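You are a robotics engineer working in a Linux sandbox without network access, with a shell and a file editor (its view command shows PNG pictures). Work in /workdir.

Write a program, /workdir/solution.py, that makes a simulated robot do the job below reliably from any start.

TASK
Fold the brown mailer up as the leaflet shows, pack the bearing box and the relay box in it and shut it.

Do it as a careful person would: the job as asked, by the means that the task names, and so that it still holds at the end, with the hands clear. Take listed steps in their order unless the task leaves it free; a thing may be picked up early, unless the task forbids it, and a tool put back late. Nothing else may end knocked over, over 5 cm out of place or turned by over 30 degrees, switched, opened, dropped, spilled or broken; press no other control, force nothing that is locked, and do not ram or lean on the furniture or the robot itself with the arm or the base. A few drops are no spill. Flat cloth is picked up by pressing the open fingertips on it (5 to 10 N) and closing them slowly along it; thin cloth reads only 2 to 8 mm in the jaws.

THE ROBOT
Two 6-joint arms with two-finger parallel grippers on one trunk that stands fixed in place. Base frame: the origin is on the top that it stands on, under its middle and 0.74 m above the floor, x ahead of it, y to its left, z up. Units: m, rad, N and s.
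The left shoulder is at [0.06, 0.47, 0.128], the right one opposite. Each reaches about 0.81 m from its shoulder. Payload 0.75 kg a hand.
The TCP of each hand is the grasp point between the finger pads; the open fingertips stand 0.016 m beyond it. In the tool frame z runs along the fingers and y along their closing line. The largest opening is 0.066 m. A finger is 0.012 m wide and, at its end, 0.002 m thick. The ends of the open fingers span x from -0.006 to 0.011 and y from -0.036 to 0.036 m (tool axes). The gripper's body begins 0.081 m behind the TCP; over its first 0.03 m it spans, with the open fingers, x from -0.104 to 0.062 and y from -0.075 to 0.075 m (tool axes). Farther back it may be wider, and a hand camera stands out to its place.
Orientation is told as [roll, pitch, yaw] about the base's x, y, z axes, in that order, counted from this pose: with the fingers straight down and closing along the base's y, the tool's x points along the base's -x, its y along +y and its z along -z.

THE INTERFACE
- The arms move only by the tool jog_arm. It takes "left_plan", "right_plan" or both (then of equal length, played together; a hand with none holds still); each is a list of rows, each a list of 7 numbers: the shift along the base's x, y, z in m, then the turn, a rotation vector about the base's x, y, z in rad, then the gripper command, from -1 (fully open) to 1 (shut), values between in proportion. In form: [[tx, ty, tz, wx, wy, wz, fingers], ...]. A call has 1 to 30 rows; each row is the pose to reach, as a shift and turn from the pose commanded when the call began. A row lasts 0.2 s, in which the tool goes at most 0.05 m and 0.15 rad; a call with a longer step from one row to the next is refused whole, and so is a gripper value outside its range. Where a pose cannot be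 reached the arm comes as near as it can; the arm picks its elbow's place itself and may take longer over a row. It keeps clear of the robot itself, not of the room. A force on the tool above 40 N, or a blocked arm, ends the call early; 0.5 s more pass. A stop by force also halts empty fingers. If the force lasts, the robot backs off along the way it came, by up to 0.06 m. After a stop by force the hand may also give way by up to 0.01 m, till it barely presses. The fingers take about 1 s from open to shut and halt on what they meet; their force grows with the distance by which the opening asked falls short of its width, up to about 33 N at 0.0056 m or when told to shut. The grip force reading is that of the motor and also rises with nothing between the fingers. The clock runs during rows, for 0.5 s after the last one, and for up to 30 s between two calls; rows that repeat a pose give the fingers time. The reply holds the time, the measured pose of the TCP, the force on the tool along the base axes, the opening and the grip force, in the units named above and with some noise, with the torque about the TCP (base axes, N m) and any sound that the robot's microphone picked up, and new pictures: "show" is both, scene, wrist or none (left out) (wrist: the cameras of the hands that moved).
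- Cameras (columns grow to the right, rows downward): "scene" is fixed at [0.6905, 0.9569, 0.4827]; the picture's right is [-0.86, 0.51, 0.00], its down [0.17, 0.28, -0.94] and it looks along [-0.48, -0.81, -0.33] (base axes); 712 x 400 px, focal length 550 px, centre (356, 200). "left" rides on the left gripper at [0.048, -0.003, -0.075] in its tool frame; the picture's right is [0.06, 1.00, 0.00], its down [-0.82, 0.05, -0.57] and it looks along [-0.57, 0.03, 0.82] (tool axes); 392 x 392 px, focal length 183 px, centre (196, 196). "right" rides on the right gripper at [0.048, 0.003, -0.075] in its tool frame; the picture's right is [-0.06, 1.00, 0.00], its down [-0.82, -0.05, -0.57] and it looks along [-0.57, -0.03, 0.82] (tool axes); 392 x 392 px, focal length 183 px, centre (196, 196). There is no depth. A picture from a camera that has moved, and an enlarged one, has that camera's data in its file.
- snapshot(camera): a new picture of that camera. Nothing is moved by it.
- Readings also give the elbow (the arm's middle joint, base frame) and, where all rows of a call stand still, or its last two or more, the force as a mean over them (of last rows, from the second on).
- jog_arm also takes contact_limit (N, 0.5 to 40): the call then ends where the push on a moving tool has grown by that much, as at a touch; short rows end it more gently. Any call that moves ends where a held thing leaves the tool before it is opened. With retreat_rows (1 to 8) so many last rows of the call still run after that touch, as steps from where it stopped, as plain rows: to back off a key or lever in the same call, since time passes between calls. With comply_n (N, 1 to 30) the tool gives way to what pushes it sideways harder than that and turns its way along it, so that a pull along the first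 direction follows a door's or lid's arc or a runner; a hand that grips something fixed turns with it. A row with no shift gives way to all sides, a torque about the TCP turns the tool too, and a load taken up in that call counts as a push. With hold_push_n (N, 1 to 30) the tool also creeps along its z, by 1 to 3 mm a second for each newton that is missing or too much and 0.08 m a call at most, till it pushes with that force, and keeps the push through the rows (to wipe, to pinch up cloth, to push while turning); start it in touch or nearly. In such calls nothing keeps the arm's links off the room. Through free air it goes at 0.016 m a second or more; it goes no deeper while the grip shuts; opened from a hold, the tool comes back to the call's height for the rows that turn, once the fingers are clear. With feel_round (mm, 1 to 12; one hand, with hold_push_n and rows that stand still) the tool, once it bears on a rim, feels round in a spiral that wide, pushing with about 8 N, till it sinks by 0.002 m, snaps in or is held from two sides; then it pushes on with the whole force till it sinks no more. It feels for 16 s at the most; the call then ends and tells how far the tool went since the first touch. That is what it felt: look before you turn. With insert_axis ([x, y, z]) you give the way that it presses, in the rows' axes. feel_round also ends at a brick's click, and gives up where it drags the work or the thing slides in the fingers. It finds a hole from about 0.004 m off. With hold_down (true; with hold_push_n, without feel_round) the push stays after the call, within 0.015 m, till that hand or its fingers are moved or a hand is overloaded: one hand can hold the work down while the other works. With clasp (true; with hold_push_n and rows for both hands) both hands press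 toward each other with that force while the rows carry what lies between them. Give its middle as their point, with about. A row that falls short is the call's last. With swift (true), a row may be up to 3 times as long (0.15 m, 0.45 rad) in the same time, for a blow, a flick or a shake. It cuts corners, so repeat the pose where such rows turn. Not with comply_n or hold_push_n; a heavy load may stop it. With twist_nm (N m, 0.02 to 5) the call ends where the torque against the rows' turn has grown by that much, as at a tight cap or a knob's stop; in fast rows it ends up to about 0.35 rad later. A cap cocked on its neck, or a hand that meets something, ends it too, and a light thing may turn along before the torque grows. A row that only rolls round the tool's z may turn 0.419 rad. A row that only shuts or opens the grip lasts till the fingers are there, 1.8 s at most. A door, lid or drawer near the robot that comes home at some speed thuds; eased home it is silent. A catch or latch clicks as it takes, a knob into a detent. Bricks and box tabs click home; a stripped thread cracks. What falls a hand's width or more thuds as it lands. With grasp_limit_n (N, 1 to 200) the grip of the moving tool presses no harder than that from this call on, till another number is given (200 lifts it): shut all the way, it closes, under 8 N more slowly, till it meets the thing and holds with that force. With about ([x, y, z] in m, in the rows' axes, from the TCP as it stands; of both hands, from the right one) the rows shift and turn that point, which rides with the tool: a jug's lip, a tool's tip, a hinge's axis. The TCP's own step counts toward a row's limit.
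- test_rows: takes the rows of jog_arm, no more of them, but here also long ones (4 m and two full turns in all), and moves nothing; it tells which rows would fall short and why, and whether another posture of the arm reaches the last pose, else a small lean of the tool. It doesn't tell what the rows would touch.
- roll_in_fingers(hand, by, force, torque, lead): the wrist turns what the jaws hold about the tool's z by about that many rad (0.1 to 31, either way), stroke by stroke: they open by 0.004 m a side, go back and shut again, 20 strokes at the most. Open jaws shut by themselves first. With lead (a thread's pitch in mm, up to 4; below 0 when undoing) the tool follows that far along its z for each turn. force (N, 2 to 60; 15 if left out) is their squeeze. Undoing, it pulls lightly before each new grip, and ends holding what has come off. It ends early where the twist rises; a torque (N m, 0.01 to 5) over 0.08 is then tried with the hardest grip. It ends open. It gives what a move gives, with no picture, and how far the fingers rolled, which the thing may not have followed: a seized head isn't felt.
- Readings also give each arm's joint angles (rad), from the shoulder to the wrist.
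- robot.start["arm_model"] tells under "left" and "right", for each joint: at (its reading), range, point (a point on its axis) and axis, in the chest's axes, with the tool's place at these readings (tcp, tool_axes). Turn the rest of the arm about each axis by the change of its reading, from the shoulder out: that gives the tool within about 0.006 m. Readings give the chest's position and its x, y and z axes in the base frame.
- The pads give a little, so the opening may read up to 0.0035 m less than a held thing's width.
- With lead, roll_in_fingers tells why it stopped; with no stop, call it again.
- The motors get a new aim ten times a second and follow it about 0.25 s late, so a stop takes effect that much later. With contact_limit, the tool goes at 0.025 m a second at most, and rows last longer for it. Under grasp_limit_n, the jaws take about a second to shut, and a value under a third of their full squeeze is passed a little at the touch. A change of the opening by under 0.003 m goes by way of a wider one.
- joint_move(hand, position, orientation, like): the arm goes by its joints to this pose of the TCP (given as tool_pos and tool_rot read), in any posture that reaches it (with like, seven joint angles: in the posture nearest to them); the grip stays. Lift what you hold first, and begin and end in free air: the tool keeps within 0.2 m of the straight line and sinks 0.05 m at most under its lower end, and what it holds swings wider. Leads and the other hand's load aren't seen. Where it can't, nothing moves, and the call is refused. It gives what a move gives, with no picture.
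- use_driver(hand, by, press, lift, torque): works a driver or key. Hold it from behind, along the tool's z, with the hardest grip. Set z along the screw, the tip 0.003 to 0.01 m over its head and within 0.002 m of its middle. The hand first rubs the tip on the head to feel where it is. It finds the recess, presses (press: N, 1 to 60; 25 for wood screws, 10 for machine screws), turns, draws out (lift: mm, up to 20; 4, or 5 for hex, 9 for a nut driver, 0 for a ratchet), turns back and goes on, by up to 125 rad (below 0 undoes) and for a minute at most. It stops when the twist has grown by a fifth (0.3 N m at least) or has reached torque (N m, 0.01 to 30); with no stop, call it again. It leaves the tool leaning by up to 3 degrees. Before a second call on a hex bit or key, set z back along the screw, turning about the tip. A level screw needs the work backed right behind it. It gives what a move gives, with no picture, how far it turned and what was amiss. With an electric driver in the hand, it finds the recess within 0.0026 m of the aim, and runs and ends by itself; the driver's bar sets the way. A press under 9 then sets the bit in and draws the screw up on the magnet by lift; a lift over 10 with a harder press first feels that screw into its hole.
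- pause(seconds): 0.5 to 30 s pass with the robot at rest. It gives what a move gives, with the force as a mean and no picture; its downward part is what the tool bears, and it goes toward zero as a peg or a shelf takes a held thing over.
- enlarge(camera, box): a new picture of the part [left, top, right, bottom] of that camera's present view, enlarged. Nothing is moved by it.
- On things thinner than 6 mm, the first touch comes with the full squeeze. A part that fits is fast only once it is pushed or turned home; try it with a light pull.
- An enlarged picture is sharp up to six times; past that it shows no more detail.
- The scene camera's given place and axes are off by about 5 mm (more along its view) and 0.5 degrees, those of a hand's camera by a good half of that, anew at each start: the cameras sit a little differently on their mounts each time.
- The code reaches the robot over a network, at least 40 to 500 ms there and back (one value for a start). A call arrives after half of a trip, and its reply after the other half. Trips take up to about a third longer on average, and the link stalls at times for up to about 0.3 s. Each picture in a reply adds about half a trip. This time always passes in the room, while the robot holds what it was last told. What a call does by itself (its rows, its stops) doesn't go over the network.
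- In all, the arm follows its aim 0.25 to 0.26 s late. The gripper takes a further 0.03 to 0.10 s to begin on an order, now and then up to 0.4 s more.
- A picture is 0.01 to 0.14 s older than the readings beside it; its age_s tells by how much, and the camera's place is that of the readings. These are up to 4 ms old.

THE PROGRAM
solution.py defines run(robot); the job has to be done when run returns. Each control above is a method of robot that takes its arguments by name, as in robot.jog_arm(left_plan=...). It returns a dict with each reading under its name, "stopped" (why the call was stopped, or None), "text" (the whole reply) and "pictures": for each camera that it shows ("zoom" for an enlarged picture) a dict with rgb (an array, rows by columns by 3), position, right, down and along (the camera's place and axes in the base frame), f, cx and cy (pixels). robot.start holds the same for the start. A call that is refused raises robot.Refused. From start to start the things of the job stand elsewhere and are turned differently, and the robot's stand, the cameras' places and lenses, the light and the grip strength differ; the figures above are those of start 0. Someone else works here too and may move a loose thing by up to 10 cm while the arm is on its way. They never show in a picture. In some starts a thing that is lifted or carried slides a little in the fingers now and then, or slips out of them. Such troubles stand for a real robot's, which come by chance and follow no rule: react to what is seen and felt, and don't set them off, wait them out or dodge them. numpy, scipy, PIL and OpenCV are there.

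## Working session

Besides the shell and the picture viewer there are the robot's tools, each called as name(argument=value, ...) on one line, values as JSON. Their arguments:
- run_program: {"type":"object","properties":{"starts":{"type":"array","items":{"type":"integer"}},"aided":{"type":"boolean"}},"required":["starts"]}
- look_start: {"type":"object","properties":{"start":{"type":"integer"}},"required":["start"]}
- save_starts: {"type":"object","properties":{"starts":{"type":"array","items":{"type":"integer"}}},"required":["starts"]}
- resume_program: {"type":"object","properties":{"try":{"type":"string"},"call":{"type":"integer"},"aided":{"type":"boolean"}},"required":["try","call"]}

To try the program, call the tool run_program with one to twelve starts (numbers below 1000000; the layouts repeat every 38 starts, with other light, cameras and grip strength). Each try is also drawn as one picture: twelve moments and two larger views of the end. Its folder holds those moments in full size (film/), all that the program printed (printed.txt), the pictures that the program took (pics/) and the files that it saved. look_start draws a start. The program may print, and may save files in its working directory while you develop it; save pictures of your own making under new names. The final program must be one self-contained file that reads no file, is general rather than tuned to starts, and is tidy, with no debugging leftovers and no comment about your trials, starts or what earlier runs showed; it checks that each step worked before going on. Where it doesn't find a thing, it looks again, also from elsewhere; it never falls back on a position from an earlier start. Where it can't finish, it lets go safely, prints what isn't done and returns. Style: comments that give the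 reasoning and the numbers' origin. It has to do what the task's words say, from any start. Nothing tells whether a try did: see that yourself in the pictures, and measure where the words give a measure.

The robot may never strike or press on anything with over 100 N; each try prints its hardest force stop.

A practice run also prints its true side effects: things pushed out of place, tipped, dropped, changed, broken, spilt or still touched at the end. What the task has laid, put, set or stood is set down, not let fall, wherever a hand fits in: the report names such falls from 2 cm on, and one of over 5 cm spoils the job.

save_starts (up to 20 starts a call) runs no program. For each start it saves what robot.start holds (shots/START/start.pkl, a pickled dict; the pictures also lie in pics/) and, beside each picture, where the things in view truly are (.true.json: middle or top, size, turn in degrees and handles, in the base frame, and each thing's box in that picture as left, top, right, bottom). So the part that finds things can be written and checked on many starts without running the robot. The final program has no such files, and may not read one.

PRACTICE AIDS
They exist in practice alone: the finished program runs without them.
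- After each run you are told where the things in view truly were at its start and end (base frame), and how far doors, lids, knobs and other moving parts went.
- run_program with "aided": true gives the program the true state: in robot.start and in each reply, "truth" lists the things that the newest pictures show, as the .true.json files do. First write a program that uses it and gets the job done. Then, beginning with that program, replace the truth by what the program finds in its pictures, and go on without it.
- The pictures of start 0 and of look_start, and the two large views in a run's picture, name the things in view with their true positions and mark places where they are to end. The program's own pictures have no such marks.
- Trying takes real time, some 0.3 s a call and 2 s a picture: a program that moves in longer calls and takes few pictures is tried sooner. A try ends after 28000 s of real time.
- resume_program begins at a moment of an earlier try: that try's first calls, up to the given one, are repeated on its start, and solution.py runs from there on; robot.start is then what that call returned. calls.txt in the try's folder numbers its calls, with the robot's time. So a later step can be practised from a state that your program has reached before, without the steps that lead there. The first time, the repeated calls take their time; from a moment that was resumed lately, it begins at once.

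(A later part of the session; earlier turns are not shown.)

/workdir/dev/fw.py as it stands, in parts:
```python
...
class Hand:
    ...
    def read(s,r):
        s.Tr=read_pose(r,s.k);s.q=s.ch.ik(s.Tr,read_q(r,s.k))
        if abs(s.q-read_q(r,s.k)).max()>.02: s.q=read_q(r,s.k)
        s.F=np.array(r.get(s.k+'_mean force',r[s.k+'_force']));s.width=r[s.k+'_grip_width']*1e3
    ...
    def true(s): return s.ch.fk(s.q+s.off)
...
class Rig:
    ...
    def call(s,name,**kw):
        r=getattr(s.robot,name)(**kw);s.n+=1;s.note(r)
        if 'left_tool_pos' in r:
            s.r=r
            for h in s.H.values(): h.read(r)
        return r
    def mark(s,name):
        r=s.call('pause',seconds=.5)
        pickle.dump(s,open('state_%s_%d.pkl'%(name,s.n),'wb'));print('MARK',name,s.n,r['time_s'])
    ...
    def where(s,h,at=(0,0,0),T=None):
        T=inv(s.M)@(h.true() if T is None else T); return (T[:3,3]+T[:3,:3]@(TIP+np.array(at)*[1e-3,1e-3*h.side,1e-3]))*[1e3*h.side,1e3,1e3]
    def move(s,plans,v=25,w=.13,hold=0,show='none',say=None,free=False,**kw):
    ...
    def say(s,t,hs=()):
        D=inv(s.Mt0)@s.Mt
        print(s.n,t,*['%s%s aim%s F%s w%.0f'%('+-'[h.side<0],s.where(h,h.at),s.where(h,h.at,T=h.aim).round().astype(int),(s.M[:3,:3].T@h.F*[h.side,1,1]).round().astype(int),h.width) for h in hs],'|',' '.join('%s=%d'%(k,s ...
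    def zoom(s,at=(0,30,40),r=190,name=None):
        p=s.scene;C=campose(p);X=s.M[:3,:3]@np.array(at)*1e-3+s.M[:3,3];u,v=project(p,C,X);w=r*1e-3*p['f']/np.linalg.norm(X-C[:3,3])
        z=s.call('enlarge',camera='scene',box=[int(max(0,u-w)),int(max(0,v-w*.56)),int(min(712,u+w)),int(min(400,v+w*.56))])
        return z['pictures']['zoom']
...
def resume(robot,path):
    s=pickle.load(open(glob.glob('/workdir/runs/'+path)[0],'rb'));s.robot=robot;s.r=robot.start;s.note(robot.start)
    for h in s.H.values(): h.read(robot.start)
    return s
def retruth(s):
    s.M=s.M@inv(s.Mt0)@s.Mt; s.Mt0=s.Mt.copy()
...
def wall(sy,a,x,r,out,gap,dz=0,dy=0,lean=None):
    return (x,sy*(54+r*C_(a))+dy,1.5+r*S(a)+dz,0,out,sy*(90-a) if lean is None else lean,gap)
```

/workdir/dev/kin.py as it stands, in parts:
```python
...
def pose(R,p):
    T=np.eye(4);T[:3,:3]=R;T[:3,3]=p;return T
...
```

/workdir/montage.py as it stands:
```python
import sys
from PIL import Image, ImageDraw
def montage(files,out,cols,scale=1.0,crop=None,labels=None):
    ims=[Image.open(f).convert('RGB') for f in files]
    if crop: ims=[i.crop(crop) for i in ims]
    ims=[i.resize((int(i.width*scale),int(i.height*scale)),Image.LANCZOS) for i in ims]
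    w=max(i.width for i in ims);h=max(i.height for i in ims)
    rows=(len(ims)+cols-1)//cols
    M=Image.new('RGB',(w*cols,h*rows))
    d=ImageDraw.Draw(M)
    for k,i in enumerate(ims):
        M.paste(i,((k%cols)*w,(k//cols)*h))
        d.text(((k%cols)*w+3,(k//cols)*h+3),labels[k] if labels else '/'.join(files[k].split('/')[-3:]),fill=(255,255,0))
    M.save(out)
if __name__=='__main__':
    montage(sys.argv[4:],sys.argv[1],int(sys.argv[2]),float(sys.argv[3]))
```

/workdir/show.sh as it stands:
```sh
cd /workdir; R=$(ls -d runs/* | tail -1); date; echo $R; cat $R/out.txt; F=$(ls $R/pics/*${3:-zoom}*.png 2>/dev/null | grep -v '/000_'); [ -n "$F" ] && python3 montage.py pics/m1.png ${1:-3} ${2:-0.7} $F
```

View /workdir/pics/m1.png

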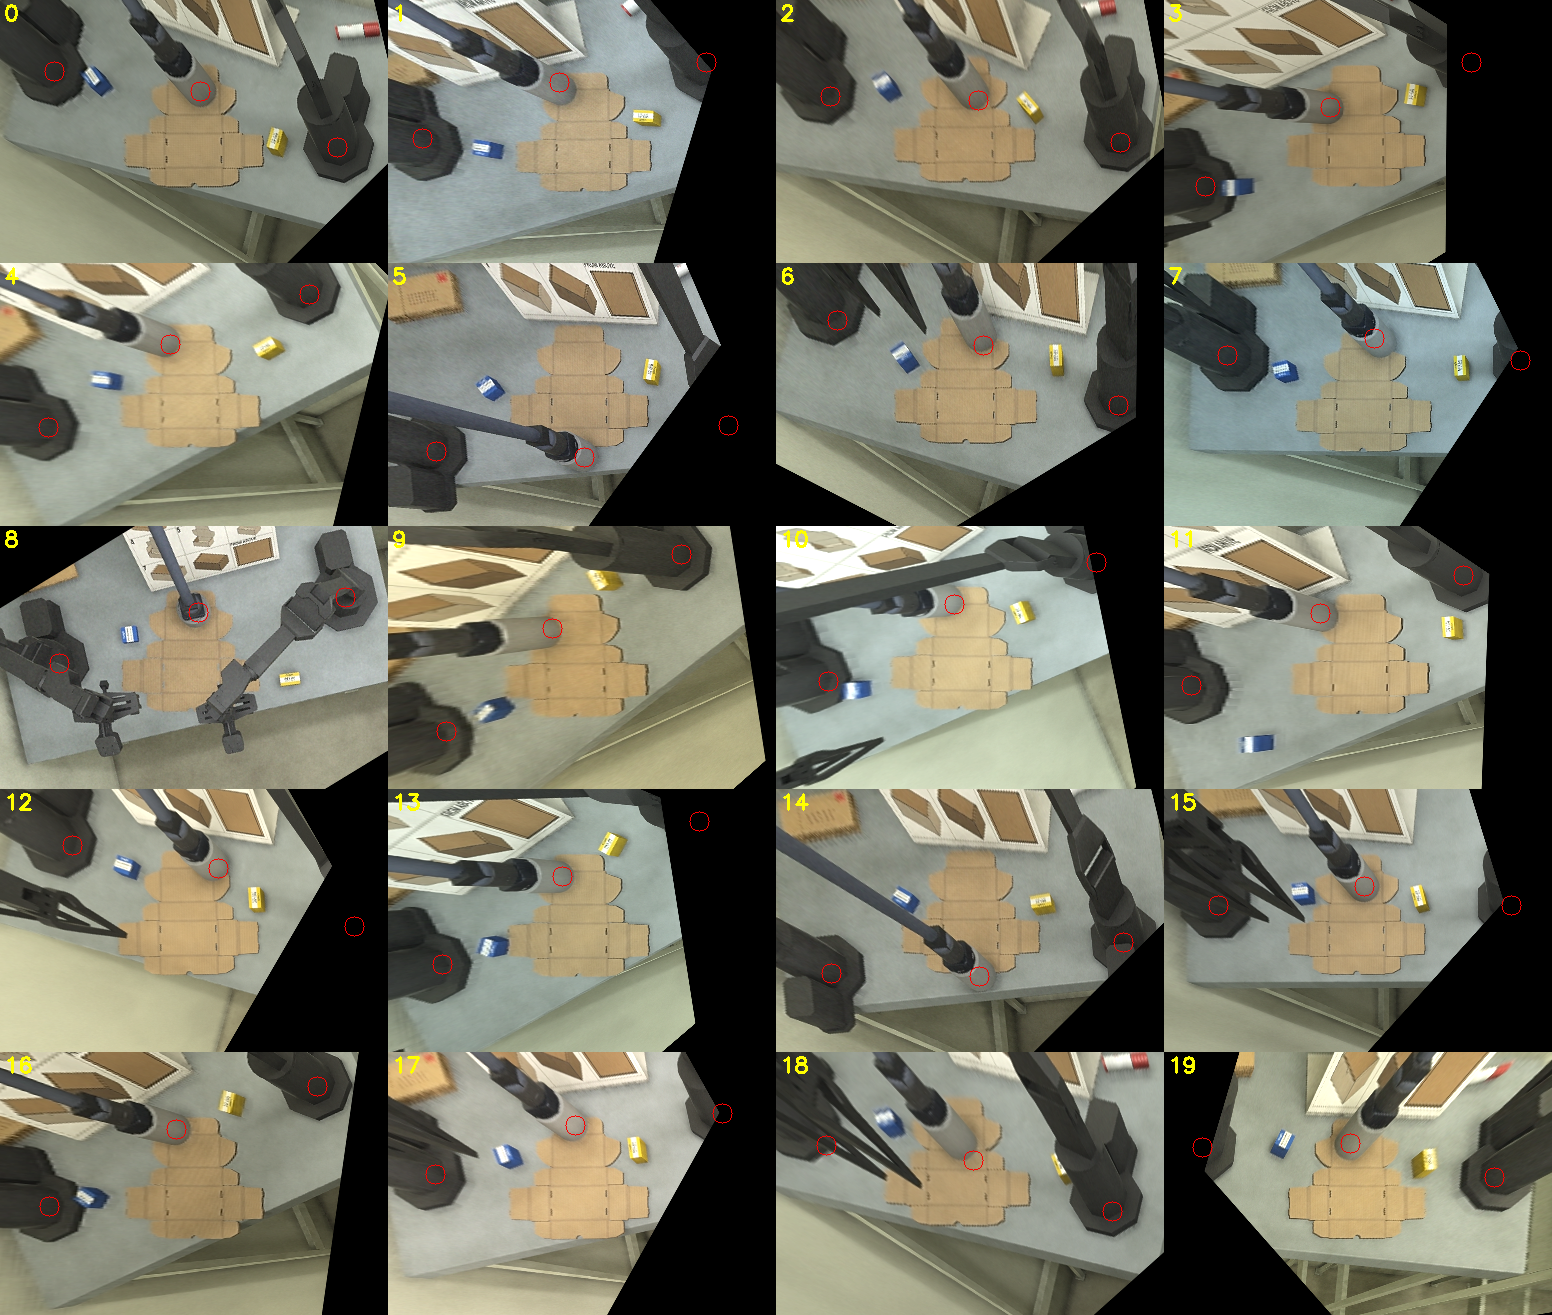

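```bash
cd /workdir; cat > solution.py <<'E'
import sys; sys.path.insert(0,'/workdir/dev')
from fw import *
def run(robot):
    sys.stdout=open('out.txt','w',buffering=1)
    g=resume(robot,'008_start15/state_cal*');P,N=g.P,g.N
    at=(0,-33,0)
    g.move({P:[(0,-41,60,0,5,-3,66,at),(0,-41,10,0,5,-3,66,at)],N:[(200,0,110,0,0,0,66)]},say='over',free=True)
    g.move({P:[(0,-41,-3,0,5,-3,66,at)]},v=5,say='press')
    at=(0,-31.5,0)
    g.move({P:[(0,-41,-3,0,5,-3,45,at)]},hold=4,say='pinch',grasp_limit_n=6)
    g.zoom((0,-70,15),90)
    for b in(10,25,40):
        g.move({P:[(0,-41,-3,0,5,b,45,at)]},w=.06,say='roll')
    g.zoom((0,-70,15),90)
    g.call('pause',seconds=3)
    g.move({P:[(0,-41,3,0,5,40,66,at),(0,-41,40,0,10,30,66,at)]},say='off')
    g.retruth()
    # inner wall
    ao=(0,33,0);at=(0,-33,0)
    g.move({P:[(150,0,60,45,5,0,66),(223,0,30,90,6,0,66,ao),(223,0,8,90,6,0,66,ao)]},say='over',free=True)
    g.move({P:[(223,0,-1,90,6,0,66,ao)]},v=5,say='down')
    g.move({P:[(215,0,-1,90,6,0,66,ao)]},v=3,say='touch')
    x=g.where(P,ao)[0]-66
    g.move({P:[(x,0,-3,90,2,0,66,at)]},v=3,say='press')
    g.move({P:[(x,0,-3,90,2,0,45,at)]},hold=4,say='pinch')
    g.zoom((180,0,15),90)
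    for b in(10,25,40):
        g.move({P:[(x,0,-3,90,-b,0,45,at)]},w=.06,say='roll')
    g.zoom((180,0,15),90)
    g.call('pause',seconds=3)
    g.move({P:[(x,0,3,90,-40,0,66,at),(x,0,40,90,-30,0,66,at)]},say='off')
    g.retruth()
    g.move({P:[(79,-80,60,90,0,0,66,at),(79,-80,40,90,0,0,66,at)]},say='x')
E
```

```text
(no output)
```

resume_program(try="008_start15", call=7, aided=true)

```text
start 15: the program ran to its end; ended at 63 s after 23 calls; force stops 0; side effects: none; picture: runs/019_start15/film.png
truly, at the start (base frame, m): brown mailer middle [0.168, -0.023, 0.002], turned 90.0 degrees; bearing box middle [0.031, -0.185, 0.008], turned 96.0 degrees; brown mailer inside top [0.164, -0.023, 0.003], turned 90.0 degrees; relay box middle [0.049, 0.185, 0.009], turned -166.0 degrees; brown mailer right front ear middle [0.25, 0.09, 0.002], turned to -0.0 degrees (shut 90.0, open 0.0); brown mailer front wall middle [0.251, -0.023, 0.002], turned to 0.0 degrees (shut 90.0, open 0.0); brown mailer left front ear middle [0.249, -0.137, 0.002], turned to -0.0 degrees (shut 90.0, open 0.0); brown mailer right outer wall middle [0.168, 0.1, 0.002], turned to -0.0 degrees (shut 90.0, open 0.0); brown mailer right wall top middle [0.168, 0.133, 0.002], turned to 0.0 degrees (shut 90.0, open 0.0); brown mailer left inner wall middle [0.167, -0.211, 0.002], turned to 0.0 degrees (shut 90.0, open 0.0); brown mailer right inner wall middle [0.168, 0.165, 0.002], turned to 0.0 degrees (shut 90.0, open 0.0); brown mailer left wall top middle [0.167, -0.179, 0.002], turned to 0.0 degrees (shut 90.0, open 0.0); brown mailer left outer wall middle [0.167, -0.146, 0.002], turned to -0.0 degrees (shut 90.0, open 0.0); brown mailer right back ear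 middle [0.086, 0.091, 0.002], turned to 0.0 degrees (shut 90.0, open 0.0); brown mailer back wall middle [0.084, -0.023, 0.002], turned to -0.0 degrees (shut 90.0, open 0.0); brown mailer left back ear middle [0.085, -0.137, 0.002], turned to 0.0 degrees (shut 90.0, open 0.0)
truly, at the end (base frame, m): brown mailer middle [0.162, -0.025, 0.002], turned 89.0 degrees; bearing box middle [0.031, -0.185, 0.008], turned 96.0 degrees; brown mailer inside top [0.158, -0.025, 0.003], turned 89.0 degrees; relay box middle [0.049, 0.185, 0.009], turned -166.0 degrees; brown mailer right front ear middle [0.246, 0.088, 0.002], turned to 0.0 degrees (shut 90.0, open 0.0); brown mailer right outer wall middle [0.164, 0.098, 0.002], turned to -0.0 degrees (shut 90.0, open 0.0); brown mailer right wall top middle [0.164, 0.131, 0.002], turned to 0.0 degrees (shut 90.0, open 0.0); brown mailer right inner wall middle [0.165, 0.162, 0.009], turned to 15.0 degrees (shut 90.0, open 0.0); brown mailer front wall middle [0.245, -0.026, 0.002], turned to 0.2 degrees (shut 90.0, open 0.0); brown mailer left inner wall middle [0.16, -0.213, 0.002], turned to 0.0 degrees (shut 90.0, open 0.0); brown mailer left wall top middle [0.16, -0.181, 0.002], turned to 0.0 degrees (shut 90.0, open 0.0); brown mailer left outer wall middle [0.16, -0.148, 0.002], turned to 0.0 degrees (shut 90.0, open 0.0); brown mailer left front ear middle [0.243, -0.14, 0.002], turned to 0.0 degrees (shut 90.0, open 0.0); brown mailer right back ear middle [0.081, 0.09, 0.002], turned to 0.1 degrees (shut 90.0, open 0.0); brown mailer left back ear middle [0.078, -0.137, 0.002], turned to 0.0 degrees (shut 90.0, open 0.0); brown mailer back wall middle [0.078, -0.024, 0.002], turned to -0.0 degrees (shut 90.0, open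 0.0)
truly, parts that move: brown mailer right front ear turns from 90 (shut) to 0 (open) degrees: -0 at the start, -0 to -0 on the way, 0 at the end; brown mailer front wall turns from 90 (shut) to 0 (open) degrees: 0 at the start, 0 to 13.4 on the way, 0.2 at the end; brown mailer left front ear turns from 90 (shut) to 0 (open) degrees: -0 at the start, -0 to -0 on the way, 0 at the end; brown mailer right outer wall turns from 90 (shut) to 0 (open) degrees: -0 at the start, -0.1 to 0.1 on the way, -0 at the end; brown mailer right wall top turns from 90 (shut) to 0 (open) degrees: 0 at the start, 0 to 9.9 on the way, 0 at the end; brown mailer left inner wall turns from 90 (shut) to 0 (open) degrees: 0 at the start, 0 to 0 on the way, 0 at the end; brown mailer right inner wall turns from 90 (shut) to 0 (open) degrees: 0 at the start, 0 to 35.5 on the way, 15 at the end; brown mailer left wall top turns from 90 (shut) to 0 (open) degrees: 0 at the start, 0 to 0 on the way, 0 at the end
```

```bash
cd /workdir; sh show.sh 4 0.55
```

```text
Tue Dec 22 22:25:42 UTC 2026
runs/019_start15
8 over +[ -1.1 -41.   14.2] aim[  0 -41  10] F[-3 -1  4] w66 -[199.4   0.1 110.3] aim[200   0 110] F[ 8  2 -3] w66 |  | M [0 0] 0 t0
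9 press +[ -2.2 -41.5   6.9] aim[  0 -41  -3] F[-5 -3 15] w65 |  | M [0 0] 0 t0
10 pinch +[ -2.  -45.9   6.6] aim[  0 -41  -3] F[-1 -2  6] w52 |  | M [0 0] 0 t0
12 roll +[ -1.8 -45.6   5.4] aim[  0 -41  -3] F[-14  -5   5] w51 | front=13 | M [0 0] 0 t0
13 roll +[ -3.  -42.1   3.4] aim[  0 -41  -3] F[-9 -3  0] w45 |  | M [-1  1] 0 t0
14 roll +[ -0.9 -41.3   2.1] aim[  0 -41  -3] F[-2  0  4] w45 |  | M [0 1] 0 t0
17 off +[  0.8 -42.7  38.9] aim[  0 -41  40] F[-13  -2  -4] w66 |  | M [0 4] 0 t0
18 over +[224.5  -1.    7.1] aim[223   0   8] F[-1  0  5] w66 |  | M [0 0] 0 t0
19 down +[224.   -1.2   1.3] aim[223   0  -1] F[ 1  1 18] w66 |  | M [0 0] 0 t0
20 touch +[224.1  -1.3   1.1] aim[215   0  -1] F[23  6 20] w66 |  | M [0 0] 0 t0
21 press +[158.2  -2.7   4.2] aim[158   0  -3] F[17  6 23] w66 |  | M [0 0] 0 t0
22 pinch +[155.1  -2.6   4. ] aim[158   0  -3] F[ 9  3 18] w60 |  | M [0 0] 0 t0
24 roll +[154.3  -2.8   4. ] aim[158   0  -3] F[10  3 15] w60 | inner+=9 top+=3 | M [0 0] -1 t0
25 roll +[153.9  -3.    4.2] aim[158   0  -3] F[ 6  1 11] w59 | inner+=18 top+=9 | M [0 0] -1 t0
26 roll +[154.7  -3.    4.2] aim[158   0  -3] F[ 7  0 10] w58 | inner+=34 top+=9 | M [1 1] -1 t0
29 off +[159.3   0.4  38.8] aim[158   0  40] F[-13  -3  -2] w66 | inner+=15 | M [-2  2] -1 t0
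30 x +[ 79.8 -79.9  41.4] aim[ 79 -80  40] F[-2 -1  5] w66 | inner+=15 | M [0 0] 0 t0
```

View /workdir/pics/m1.png

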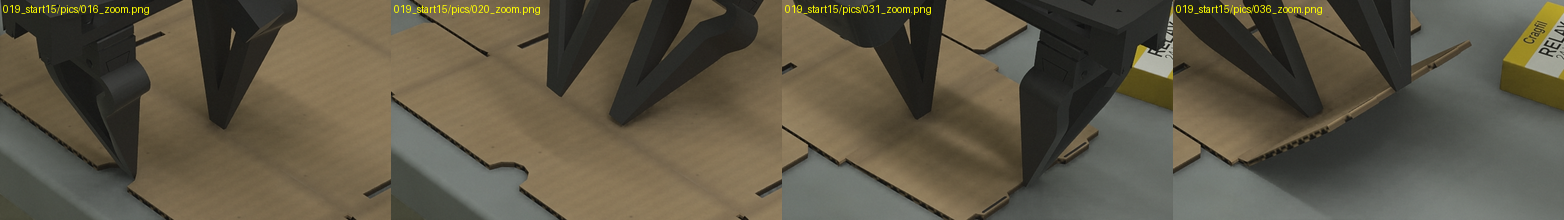

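```bash
cd /workdir; cat > dev/job.py <<'E'
from fw import *
import sys
def settle(g,plans,tol=.8,say=None,**kw):
    g.move(plans,free=True,**kw)
    for i in range(3):
        bad=[h for h in plans if np.abs(g.where(h,h.at)-g.where(h,h.at,T=h.aim))[:2].max()>tol]
        if not bad: break
        for h in bad: h.nfree=1
        g.move({h:[(h.aim,None)] for h in bad},free=True)
    if say: g.say(say,list(plans))
def truth(g): g.M=g.M@inv(g.Mt0)@g.Mt;g.Mt0=g.Mt.copy()
def drag(g,G):
    H=(g.P,g.N)
    g.move({h:[(125,0,60,0,5,0,66),(125,0,12,0,5,0,66)] for h in H},free=True)
    g.move({h:[(125,0,-1,0,5,0,66)] for h in H},v=5,say='press')
    D=G@inv(g.M);want={h:D@h.true() for h in H};g.M=G.copy()
    g.move({h:[(125,0,-1,0,5,0,66)] for h in H},v=10,w=.05,say='drag')
    for i in range(2):
        g.move({h:[(pose(np.eye(3),(want[h]-h.true())[:3,3]*[1,1,0])@h.aim,None)] for h in H},v=8,say='more')
    g.move({h:[(125,0,-1,0,5,0,66),(125,0,40,0,5,0,66)] for h in H},v=10,say='up')
    g.M=inv(D)@G;truth(g)
def pinch_roll(g,h,sy,x=108,top=42,f=15):
    at=(0,33*sy,0);y=sy*48.5
    settle(g,{h:[(x,y,40,0,2,3*sy,66,at),(x,y,11,0,2,3*sy,66,at)]},say='over')
    g.move({h:[(x,y,-5,0,2,3*sy,66,at)]},v=5,say='press')
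    at=(0,31*sy,0)
    g.move({h:[(x,y,-5,0,2,3*sy,45,at)]},hold=3,say='pinch',grasp_limit_n=f)
    for b in(14,28,top): g.move({h:[(x,y,-5,0,2,-sy*b,45,at)]},w=.06,say='roll')
    return h.width>52
def s_drag(g): drag(g,pose(Rz(np.pi/2),[.315,0,0]))
def s_back(g):
    B,A=g.P,g.N
    g.move({A:[(210,60,90,0,25,20,50)]},free=True)
    ok=pinch_roll(g,B,1);g.zoom((60,100,50),150)
    if not ok: return True
    a=g.ang['back']
    g.move({A:[wall(1,a,185,40,30,50),wall(1,a,116,22,30,50)]},say='astride')
    g.move({A:[wall(1,a,116,22,30,0)]},hold=2,say='grip',grasp_limit_n=200)
    g.zoom((0,100,50),200)
    at=(0,33,0)
    g.move({B:[(108,48,6,0,2,-42,66,at),(150,45,15,0,5,-42,66,at),(190,0,80,0,10,-10,66)]},say='off')
    g.move({A:[wall(1,t,116,22,30,0,dz=-1) for t in np.linspace(a,80,5)]},say='up')
    M=g.M;g.M=pose(Rz(np.pi/2),[.2,0,0]);g.move({A:[wall(1,80,116,22,30,0)]},v=10,say='moved');g.M=M;truth(g);g.say('rel',[A])
    g.zoom((0,50,70),230)
def go(robot,src,stages):
    sys.stdout=open('out.txt','w',buffering=1)
    g=resume(robot,src)
    for s in stages.split():
        if globals()['s_'+s](g): print('FAILED',s);return
        g.mark(s)
E
cat > mk.sh <<'E'
cat > /workdir/solution.py <<F
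import sys; sys.path.insert(0,'/workdir/dev')
from job import *
def run(robot): go(robot,'$1','$2')
F
E
sh mk.sh '008_start15/state_cal*' 'drag back'
```

```text
(no output)
```

resume_program(try="008_start15", call=7, aided=true)

```text
start 15: the program ran to its end; ended at 40 s after 15 calls; force stops 0; side effects: spares mailer right back ear is still touched; picture: runs/020_start15/film.png
truly, at the start (base frame, m): brown mailer middle [0.168, -0.023, 0.002], turned 90.0 degrees; bearing box middle [0.031, -0.185, 0.008], turned 96.0 degrees; brown mailer inside top [0.164, -0.023, 0.003], turned 90.0 degrees; relay box middle [0.049, 0.185, 0.009], turned -166.0 degrees; brown mailer right front ear middle [0.25, 0.09, 0.002], turned to -0.0 degrees (shut 90.0, open 0.0); brown mailer front wall middle [0.251, -0.023, 0.002], turned to 0.0 degrees (shut 90.0, open 0.0); brown mailer left front ear middle [0.249, -0.137, 0.002], turned to -0.0 degrees (shut 90.0, open 0.0); brown mailer right outer wall middle [0.168, 0.1, 0.002], turned to -0.0 degrees (shut 90.0, open 0.0); brown mailer right wall top middle [0.168, 0.133, 0.002], turned to 0.0 degrees (shut 90.0, open 0.0); brown mailer left inner wall middle [0.167, -0.211, 0.002], turned to 0.0 degrees (shut 90.0, open 0.0); brown mailer right inner wall middle [0.168, 0.165, 0.002], turned to 0.0 degrees (shut 90.0, open 0.0); brown mailer left wall top middle [0.167, -0.179, 0.002], turned to 0.0 degrees (shut 90.0, open 0.0); brown mailer left outer wall middle [0.167, -0.146, 0.002], turned to -0.0 degrees (shut 90.0, open 0.0); brown mailer right back ear middle [0.086, 0.091, 0.002], turned to 0.0 degrees (shut 90.0, open 0.0); brown mailer back wall middle [0.084, -0.023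, 0.002], turned to -0.0 degrees (shut 90.0, open 0.0); brown mailer left back ear middle [0.085, -0.137, 0.002], turned to 0.0 degrees (shut 90.0, open 0.0)
truly, at the end (base frame, m): brown mailer middle [0.323, 0.001, 0.002], turned 93.0 degrees; bearing box middle [0.031, -0.185, 0.008], turned 96.0 degrees; brown mailer inside top [0.319, 0.001, 0.003], turned 93.0 degrees; relay box middle [0.049, 0.185, 0.009], turned -166.0 degrees; brown mailer right back ear middle [0.235, 0.11, 0.002], turned to -0.0 degrees (shut 90.0, open 0.0); brown mailer right outer wall middle [0.317, 0.124, 0.002], turned to 0.2 degrees (shut 90.0, open 0.0); brown mailer right wall top middle [0.315, 0.157, 0.002], turned to 0.5 degrees (shut 90.0, open 0.0); brown mailer right lid wing middle [0.152, 0.096, 0.002], turned to 0.1 degrees (shut 90.0, open 0.0); brown mailer back wall middle [0.239, -0.003, 0.002], turned to 0.0 degrees (shut 90.0, open 0.0); brown mailer right inner wall middle [0.313, 0.189, 0.002], turned to -0.0 degrees (shut 90.0, open 0.0); brown mailer left inner wall middle [0.332, -0.187, 0.002], turned to -0.0 degrees (shut 90.0, open 0.0); brown mailer left back ear middle [0.247, -0.117, 0.002], turned to 0.2 degrees (shut 90.0, open 0.0); brown mailer lid middle [0.158, -0.007, 0.002], turned to 0.3 degrees (shut 90.0, open 0.0); brown mailer left wall top middle [0.331, -0.155, 0.002], turned to 0.6 degrees (shut 90.0, open 0.0); brown mailer right front ear middle [0.399, 0.119, 0.002], turned to 0.1 degrees (shut 90.0, open 0.0); brown mailer left outer wall middle [0.329, -0.122, 0.002], turned to 0.0 degrees (shut 90.0, open 0.0)
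truly, parts that move: brown mailer right front ear turns from 90 (shut) to 0 (open) degrees: -0 at the start, -0 to 0.1 on the way, 0.1 at the end; brown mailer front wall turns from 90 (shut) to 0 (open) degrees: 0 at the start, 0 to 0.1 on the way, 0.1 at the end; brown mailer left front ear turns from 90 (shut) to 0 (open) degrees: -0 at the start, -0 to 0.1 on the way, 0.1 at the end; brown mailer right outer wall turns from 90 (shut) to 0 (open) degrees: -0 at the start, -0.1 to 0.3 on the way, 0.2 at the end; brown mailer right wall top turns from 90 (shut) to 0 (open) degrees: 0 at the start, 0 to 0.5 on the way, 0.5 at the end; brown mailer left inner wall turns from 90 (shut) to 0 (open) degrees: 0 at the start, 0 to 0 on the way, -0 at the end; brown mailer right inner wall turns from 90 (shut) to 0 (open) degrees: 0 at the start, 0 to 0 on the way, -0 at the end; brown mailer left wall top turns from 90 (shut) to 0 (open) degrees: 0 at the start, 0 to 0.7 on the way, 0.6 at the end
```

```bash
cd /workdir; sh show.sh 3 0.7
```

```text
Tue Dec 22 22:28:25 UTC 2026
runs/020_start15
9 press +[124.2  -0.3   5.1] aim[125   0  -1] F[ 2 -1 20] w66 -[125.1   0.9   3.6] aim[125   0  -1] F[ 7  3 21] w66 |  | M [0 0] 0 t0
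10 drag +[117.4   6.8   5.8] aim[125   0  -1] F[ 8 10  7] w66 -[122.5   2.1   4.1] aim[125   0  -1] F[8 8 3] w66 |  | M [  20 -141] 1 t0
11 more +[118.4   4.8   5.9] aim[132  -7  -1] F[-10  -1   6] w66 -[122.    1.2   3.9] aim[128  -1  -1] F[-12  -5   4] w66 |  | M [  21 -142] 0 t0
12 more +[126.1  -4.6   6. ] aim[137 -12  -1] F[-9 -2  4] w66 -[124.2   0.5   4.3] aim[130  -1  -1] F[-12  -7   2] w66 |  | M [  22 -145] 0 t0
13 up +[125.9   0.6  38.2] aim[125   0  40] F[ 0  0 -7] w66 -[125.1  -0.6  39.2] aim[125   0  40] F[ 0  0 -8] w66 |  | M [  21 -145] 0 t0
MARK drag 14 27.8
  posture right [-0.36, 1.73, 0.43]
16 over +[108.5  49.2  13.3] aim[108  48  11] F[-2  0  5] w66 |  | M [0 0] 0 t0
17 press +[106.8  48.9   6.4] aim[108  48  -5] F[ 6  3 28] w66 |  | M [0 0] 0 t0
18 pinch +[101.5  53.4   5.4] aim[108  49  -5] F[15 10 21] w49 |  | M [-1 -7] 3 t0
19 roll +[100.4  50.4   3.7] aim[108  48  -5] F[7 6 8] w44 |  | M [-1 -9] 3 t0
20 roll +[101.6  50.9   2. ] aim[108  48  -5] F[7 8 7] w44 |  | M [ 0 -9] 3 t0
21 roll +[103.9  50.3   0.9] aim[108  48  -5] F[ 7 10  5] w44 |  | M [  3 -10] 3 t0
FAILED back
```

View /workdir/pics/m1.png

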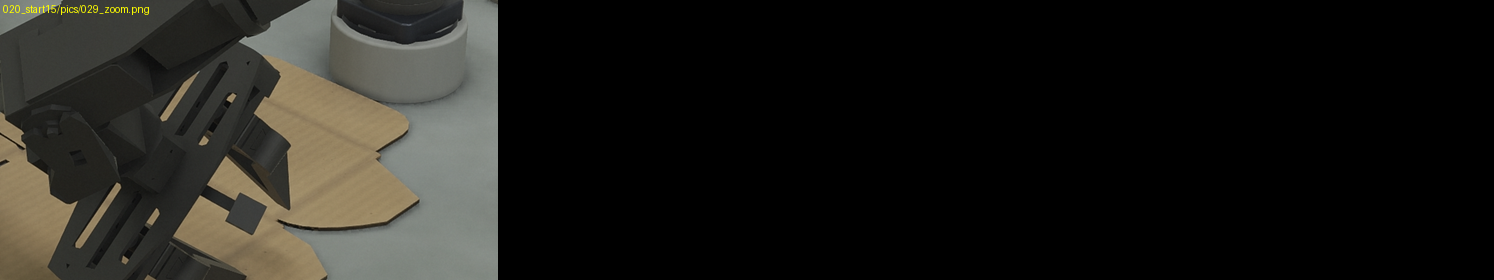

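```bash
cd /workdir; python3 - <<'E'
s=open('dev/job.py').read()
a=s.index('def pinch_roll');b=s.index('def s_drag')
s=s[:a]+'''def pinch_roll(g,h,sy,x=108,top=42,f=7):
    at=(0,33*sy,0);y=sy*48.5;t=1.7*sy
    settle(g,{h:[(x,y,40,0,1,t,66,at),(x,y,11,0,1,t,66,at)]},say='over')
    g.move({h:[(x,y,-3,0,1,t,66,at)]},v=5,say='press')
    at=(0,31*sy,0)
    g.move({h:[(x,y,-3,0,1,t,45,at)]},hold=3,say='pinch',grasp_limit_n=f)
    g.zoom((x*h.side,sy*90,10),70)
    for b in(14,28,top): g.move({h:[(x,y,-3-b/10,0,1,-sy*b,45,at)]},w=.06,say='roll')
    return h.width>52
'''+s[b:]
s=s.replace("(210,60,90,0,25,20,50)","(190,60,90,0,10,20,50)")
open('dev/job.py','w').write(s)
E
sh mk.sh '020_start15/state_drag*' 'back'
```

```text
(no output)
```

resume_program(try="020_start15", call=14, aided=true)

```text
start 15: the program ran to its end; ended at 42 s after 12 calls; force stops 0; side effects: spares mailer right side is still touched; picture: runs/021_start15/film.png
truly, at the start (base frame, m): brown mailer middle [0.168, -0.023, 0.002], turned 90.0 degrees; bearing box middle [0.031, -0.185, 0.008], turned 96.0 degrees; brown mailer inside top [0.164, -0.023, 0.003], turned 90.0 degrees; relay box middle [0.049, 0.185, 0.009], turned -166.0 degrees; brown mailer right front ear middle [0.25, 0.09, 0.002], turned to -0.0 degrees (shut 90.0, open 0.0); brown mailer front wall middle [0.251, -0.023, 0.002], turned to 0.0 degrees (shut 90.0, open 0.0); brown mailer left front ear middle [0.249, -0.137, 0.002], turned to -0.0 degrees (shut 90.0, open 0.0); brown mailer right outer wall middle [0.168, 0.1, 0.002], turned to -0.0 degrees (shut 90.0, open 0.0); brown mailer right wall top middle [0.168, 0.133, 0.002], turned to 0.0 degrees (shut 90.0, open 0.0);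 brown mailer left inner wall middle [0.167, -0.211, 0.002], turned to 0.0 degrees (shut 90.0, open 0.0); brown mailer right inner wall middle [0.168, 0.165, 0.002], turned to 0.0 degrees (shut 90.0, open 0.0); brown mailer left wall top middle [0.167, -0.179, 0.002], turned to 0.0 degrees (shut 90.0, open 0.0); brown mailer left outer wall middle [0.167, -0.146, 0.002], turned to -0.0 degrees (shut 90.0, open 0.0); brown mailer right back ear middle [0.086, 0.091, 0.002], turned to 0.0 degrees (shut 90.0, open 0.0); brown mailer back wall middle [0.084, -0.023, 0.002], turned to -0.0 degrees (shut 90.0, open 0.0); brown mailer left back ear middle [0.085, -0.137, 0.002], turned to 0.0 degrees (shut 90.0, open 0.0)
truly, at the end (base frame, m): brown mailer middle [0.313, -0.002, 0.002], turned 91.0 degrees; bearing box middle [0.031, -0.185, 0.008], turned 96.0 degrees; brown mailer inside top [0.309, -0.002, 0.003], turned 91.0 degrees; relay box middle [0.049, 0.185, 0.009], turned -166.0 degrees; brown mailer right back ear middle [0.229, 0.11, 0.002], turned to 0.3 degrees (shut 90.0, open 0.0); brown mailer right outer wall middle [0.31, 0.121, 0.002], turned to -0.0 degrees (shut 90.0, open 0.0); brown mailer right wall top middle [0.31, 0.154, 0.002], turned to 0.5 degrees (shut 90.0, open 0.0); brown mailer right inner wall middle [0.309, 0.186, 0.002], turned to -0.0 degrees (shut 90.0, open 0.0); brown mailer back wall middle [0.229, -0.003, 0.002], turned to 0.0 degrees (shut 90.0, open 0.0); brown mailer right lid wing middle [0.145, 0.098, 0.002], turned to 0.2 degrees (shut 90.0, open 0.0); brown mailer left inner wall middle [0.317, -0.19, 0.002], turned to -0.0 degrees (shut 90.0, open 0.0); brown mailer left back ear middle [0.233, -0.117, 0.002],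 turned to 0.2 degrees (shut 90.0, open 0.0); brown mailer left wall top middle [0.316, -0.157, 0.002], turned to 0.7 degrees (shut 90.0, open 0.0); brown mailer right front ear middle [0.393, 0.114, 0.002], turned to 0.1 degrees (shut 90.0, open 0.0); brown mailer left outer wall middle [0.316, -0.125, 0.002], turned to 0.0 degrees (shut 90.0, open 0.0); brown mailer lid middle [0.148, -0.005, 0.002], turned to 0.3 degrees (shut 90.0, open 0.0)
truly, parts that move: brown mailer right front ear turns from 90 (shut) to 0 (open) degrees: -0 at the start, -0 to 0.1 on the way, 0.1 at the end; brown mailer front wall turns from 90 (shut) to 0 (open) degrees: 0 at the start, 0 to 0.1 on the way, 0.1 at the end; brown mailer left front ear turns from 90 (shut) to 0 (open) degrees: -0 at the start, -0 to 0.1 on the way, 0.1 at the end; brown mailer right outer wall turns from 90 (shut) to 0 (open) degrees: -0 at the start, -0.1 to -0 on the way, -0 at the end; brown mailer right wall top turns from 90 (shut) to 0 (open) degrees: 0 at the start, 0 to 0.5 on the way, 0.5 at the end; brown mailer left inner wall turns from 90 (shut) to 0 (open) degrees: 0 at the start, 0 to 0 on the way, -0 at the end; brown mailer right inner wall turns from 90 (shut) to 0 (open) degrees: 0 at the start, 0 to 0 on the way, -0 at the end; brown mailer left wall top turns from 90 (shut) to 0 (open) degrees: 0 at the start, 0 to 0.7 on the way, 0.7 at the end
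```

```bash
cd /workdir; sh show.sh 3 0.7
```

```text
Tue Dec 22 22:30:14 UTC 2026
runs/021_start15
19 over +[108.3  49.3  10.5] aim[108  48  11] F[4 2 1] w66 |  | M [0 0] 0 t0
20 press +[105.4  47.2   5.1] aim[108  48  -3] F[ 2  2 17] w66 |  | M [-1 -1] 0 t0
21 pinch +[104.9  47.4   5. ] aim[108  48  -3] F[10  8 13] w62 |  | M [-2 -2] 0 t0
23 roll +[104.7  41.6   3.9] aim[108  48  -4] F[3 1 7] w46 |  | M [-1 -1] 1 t0
24 roll +[105.   42.8   2.5] aim[108  48  -6] F[7 6 6] w45 |  | M [0 0] 1 t0
25 roll +[105.   44.1   1.4] aim[108  48  -7] F[7 7 7] w45 |  | M [0 0] 1 t0
FAILED back
```

View /workdir/pics/m1.png

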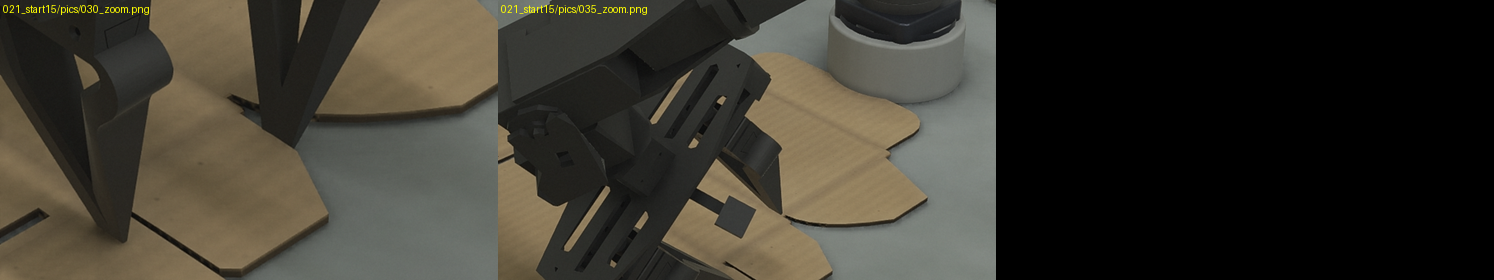

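```bash
cd /workdir; cat >> dev/job.py <<'E'
def s_t1(g):
    h=g.P;sy=1
    for x,t,z,f in((106,2.2,-3,7),(106,2.2,-8,11),(106,2.8,-8,7),(106,2.2,-8,15)):
        at=(0,33*sy,0);y=sy*48.5;truth(g);print('TRY',x,t,z,f)
        settle(g,{h:[(x,y,25,0,1,t,66,at),(x,y,9,0,1,t,66,at)]})
        g.move({h:[(x,y,z,0,1,t,66,at)]},v=5)
        at=(0,31*sy,0)
        g.move({h:[(x,y,z,0,1,t,50,at)]},hold=3,say='pinch',grasp_limit_n=f)
        for b in(0,3,6,10,15,22,30,40):
            g.move({h:[(x,y,z-b/10,0,1,-sy*b,50,at)]},w=.06)
            print('  ',b,'w%.1f'%h.width,g.r[h.k+'_grip_force'],g.where(h,(0,-h.width/2,0)),g.ang['back'],g.ang['bear+'],g.ang['lid'])
            if h.width<53: break
        g.move({h:[(x,y,20,0,1,-sy*b,66,at)]})
E
sh mk.sh '020_start15/state_drag*' 't1'
```

```text
(no output)
```

resume_program(try="020_start15", call=14, aided=true)

```text
start 15: the program ran to its end; ended at 92 s after 56 calls; force stops 0; side effects: none; picture: runs/022_start15/film.png
truly, at the start (base frame, m): brown mailer middle [0.168, -0.023, 0.002], turned 90.0 degrees; bearing box middle [0.031, -0.185, 0.008], turned 96.0 degrees; brown mailer inside top [0.164, -0.023, 0.003], turned 90.0 degrees; relay box middle [0.049, 0.185, 0.009], turned -166.0 degrees; brown mailer right front ear middle [0.25, 0.09, 0.002], turned to -0.0 degrees (shut 90.0, open 0.0); brown mailer front wall middle [0.251, -0.023, 0.002], turned to 0.0 degrees (shut 90.0, open 0.0); brown mailer left front ear middle [0.249, -0.137, 0.002], turned to -0.0 degrees (shut 90.0, open 0.0); brown mailer right outer wall middle [0.168, 0.1, 0.002], turned to -0.0 degrees (shut 90.0, open 0.0); brown mailer right wall top middle [0.168, 0.133, 0.002], turned to 0.0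 degrees (shut 90.0, open 0.0); brown mailer left inner wall middle [0.167, -0.211, 0.002], turned to 0.0 degrees (shut 90.0, open 0.0); brown mailer right inner wall middle [0.168, 0.165, 0.002], turned to 0.0 degrees (shut 90.0, open 0.0); brown mailer left wall top middle [0.167, -0.179, 0.002], turned to 0.0 degrees (shut 90.0, open 0.0); brown mailer left outer wall middle [0.167, -0.146, 0.002], turned to -0.0 degrees (shut 90.0, open 0.0); brown mailer right back ear middle [0.086, 0.091, 0.002], turned to 0.0 degrees (shut 90.0, open 0.0); brown mailer back wall middle [0.084, -0.023, 0.002], turned to -0.0 degrees (shut 90.0, open 0.0); brown mailer left back ear middle [0.085, -0.137, 0.002], turned to 0.0 degrees (shut 90.0, open 0.0)
truly, at the end (base frame, m): brown mailer middle [0.337, -0.014, 0.002], turned 97.0 degrees; bearing box middle [0.031, -0.185, 0.008], turned 96.0 degrees; brown mailer inside top [0.333, -0.015, 0.003], turned 97.0 degrees; relay box middle [0.049, 0.185, 0.009], turned -166.0 degrees; brown mailer right back ear middle [0.242, 0.088, 0.009], turned to -0.1 degrees (shut 90.0, open 0.0); brown mailer left outer wall middle [0.353, -0.136, 0.002], turned to -0.0 degrees (shut 90.0, open 0.0); brown mailer left back ear middle [0.271, -0.138, 0.009], turned to 0.2 degrees (shut 90.0, open 0.0); brown mailer right outer wall middle [0.321, 0.108, 0.002], turned to 0.0 degrees (shut 90.0, open 0.0); brown mailer left wall top middle [0.357, -0.169, 0.002], turned to 0.6 degrees (shut 90.0, open 0.0); brown mailer right wall top middle [0.317, 0.14, 0.002], turned to 0.6 degrees (shut 90.0, open 0.0); brown mailer right lid wing middle [0.163, 0.067, 0.031], turned to -0.9 degrees (shut 90.0, open 0.0); brown mailer left inner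 wall middle [0.361, -0.201, 0.002], turned to -0.0 degrees (shut 90.0, open 0.0); brown mailer right inner wall middle [0.312, 0.172, 0.002], turned to -0.0 degrees (shut 90.0, open 0.0); brown mailer back wall middle [0.255, -0.025, 0.01], turned to 15.7 degrees (shut 90.0, open 0.0); brown mailer left front ear middle [0.433, -0.116, 0.002], turned to 0.1 degrees (shut 90.0, open 0.0); brown mailer left lid wing middle [0.19, -0.138, 0.032], turned to 0.0 degrees (shut 90.0, open 0.0)
truly, parts that move: brown mailer right front ear turns from 90 (shut) to 0 (open) degrees: -0 at the start, -0 to 0.1 on the way, 0.1 at the end; brown mailer front wall turns from 90 (shut) to 0 (open) degrees: 0 at the start, 0 to 0.1 on the way, 0.1 at the end; brown mailer left front ear turns from 90 (shut) to 0 (open) degrees: -0 at the start, -0 to 0.1 on the way, 0.1 at the end; brown mailer right outer wall turns from 90 (shut) to 0 (open) degrees: -0 at the start, -0 to 0.9 on the way, 0 at the end; brown mailer right wall top turns from 90 (shut) to 0 (open) degrees: 0 at the start, 0 to 0.6 on the way, 0.6 at the end; brown mailer left inner wall turns from 90 (shut) to 0 (open) degrees: 0 at the start, 0 to 0 on the way, -0 at the end; brown mailer right inner wall turns from 90 (shut) to 0 (open) degrees: 0 at the start, 0 to 0 on the way, -0 at the end; brown mailer left wall top turns from 90 (shut) to 0 (open) degrees: 0 at the start, 0 to 0.7 on the way, 0.6 at the end
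```

```bash
cd /workdir; sh show.sh 3 0.7
```

```text
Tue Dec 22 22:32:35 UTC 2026
runs/022_start15
TRY 106 2.2 -3 7
20 pinch +[102.2  46.    5.4] aim[106  48  -3] F[ 9  6 11] w61 |  | M [-4 -4] 0 t0
   0 w61.1 6.8 [102.2 107.6   4.7] 2.3 1.5 -0.0
   3 w61.1 6.2 [102.  107.3   7.9] 5.1 3.7 -0.0
   6 w61.1 6.0 [101.8 107.2  11. ] 7.2 7.8 -0.0
   10 w49.9 0.0 [101.6  96.7  13.8] 0.1 0.4 -0.1
TRY 106 2.2 -8 11
31 pinch +[102.   50.7   5.2] aim[106  48  -8] F[15  9 23] w61 |  | M [-3 -1] 1 t0
   0 w61.4 8.8 [100.  110.4   4.4] 2.3 0.0 -0.1
   3 w61.1 10.6 [ 99.5 110.4   7.8] 5.5 1.4 -0.1
   6 w61.1 10.8 [ 99.6 110.   10.9] 7.7 5.0 -0.1
   10 w60.8 10.2 [ 99.6 109.1  15.3] 10.6 7.8 -0.2
   15 w60.5 9.3 [ 99.5 107.9  20.6] 15.9 8.3 -0.2
   22 w59.8 10.6 [ 99.5 105.1  27.5] 23.6 9.0 -0.2
   30 w53.4 6.1 [ 98.9 101.9  33. ] 29.6 9.2 -0.2
   40 w51.8 9.4 [98.6 96.7 40. ] 37.7 11.3 -0.2
TRY 106 2.8 -8 7
46 pinch +[102.8  51.5   5.2] aim[106  48  -8] F[21 11 26] w60 | back=9 | M [-5  3] -1 t0
   0 w59.2 5.8 [ 98.5 108.3   4.6] 11.8 -0.1 -0.4
   3 w58.9 5.8 [ 98. 108.   8.] 15.0 0.1 -0.4
   6 w58.9 6.1 [ 97.8 107.6  11. ] 18.4 0.6 -0.4
   10 w58.6 6.4 [ 97.7 106.6  15.4] 22.3 3.1 -0.4
   15 w57.9 6.0 [ 97.6 105.2  20.2] 27.2 5.6 -0.4
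   22 w57.3 6.4 [ 97.8 102.2  27.2] 34.4 9.0 -0.4
   30 w55.0 5.2 [97.5 98.5 33.9] 42.0 11.1 -0.4
   40 w51.8 5.8 [97.  94.2 40.1] 49.4 11.6 -0.4
TRY 106 2.2 -8 15
61 pinch +[98.5 50.6  5.8] aim[106  49  -8] F[13  8 19] w55 | back=13 | M [-2 -4] 3 t0
   0 w55.0 12.1 [ 98.9 108.9   4.8] 15.5 -0.4 -0.6
   3 w55.0 11.7 [ 98.9 108.9   7.9] 18.8 -0.3 -0.6
   6 w55.0 11.7 [ 98.6 108.7  10.7] 22.0 -0.1 -0.6
   10 w54.7 11.0 [ 98.6 107.9  14.3] 26.0 0.1 -0.6
   15 w54.4 9.5 [ 98.4 106.6  19.5] 31.4 0.5 -0.6
   22 w53.4 8.0 [ 98.5 104.1  25.8] 38.7 1.0 -0.6
   30 w52.2 5.2 [ 98.4 100.8  32.3] 46.3 1.7 -0.6
MARK t1 70 92.4
```

```bash
cd /workdir; python3 - <<'E'
s=open('dev/job.py').read()
a=s.index('def pinch_roll');b=s.index('def go(')
s=s[:a]+'''def pinch_roll(g,sy,x=108,top=42,f=9,o=12):
    at=(0,33*sy,0);y=sy*48;t=2.3*sy;H=(g.P,g.N)
    settle(g,{h:[(x,y,40,0,o,t,66,at),(x,y,11,0,o,t,66,at)] for h in H},say='over')
    g.move({h:[(x,y,-6,0,o,t,66,at)] for h in H},v=5,say='press')
    at=(0,31*sy,0)
    g.move({h:[(x,y,-6,0,o,t,50,at)] for h in H},hold=3,say='pinch',grasp_limit_n=f)
    for b in(14,28,top): g.move({h:[(x,y,-6-b/10,0,o,-sy*b,50,at)] for h in H},w=.06,say='roll')
    g.move({h:[(x,y,3,0,o,-sy*top,50,at)] for h in H})
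    g.move({h:[(x,y,5,0,o,-sy*top,66,at),(x,y-sy*20,30,0,o,-sy*top,66,at),(170,y-sy*20,60,0,o,0,66,at)] for h in H},say='off',grasp_limit_n=200)
def s_drag(g): drag(g,pose(Rz(np.pi/2),[.315,0,0]))
def s_back1(g):
    pinch_roll(g,1);g.zoom((60,100,50),150)
    return g.ang['back']<8
def scoop(g,A,sy,x=118,o=25):
    lo=(0,-22*sy,0)
    settle(g,{A:[(165,sy*101,30,0,o,42*sy,44,lo),(155,sy*101,7,0,o,42*sy,44,lo)]},say='beside')
    g.move({A:[(x,sy*101,7,0,o,42*sy,44,lo)]},v=10,say='under')
    g.move({A:[wall(sy,48,x,36,o,14),wall(sy,48,x-3,22,o,14)]},v=5,say='astride')
    g.move({A:[wall(sy,48,x-3,22,o,0)]},hold=2,say='grip')
def s_back2(g):
    B,A=g.P,g.N;truth(g)
    scoop(g,A,1)
    g.zoom((0,100,50),200)
    g.move({A:[wall(1,t,115,22,25,0,dz=-1) for t in np.linspace(48,80,5)]},say='up')
    M=g.M;g.M=pose(Rz(np.pi/2),[.2,0,0]);g.move({A:[wall(1,80,115,22,25,0)]},v=10,say='moved');g.M=M;truth(g);g.say('rel',[A])
    g.zoom((0,50,70),230)
'''+s[b:s.index('def s_t1')]
open('dev/job.py','w').write(s)
E
sh mk.sh '020_start15/state_drag*' 'back1 back2'
```

```text
(no output)
```

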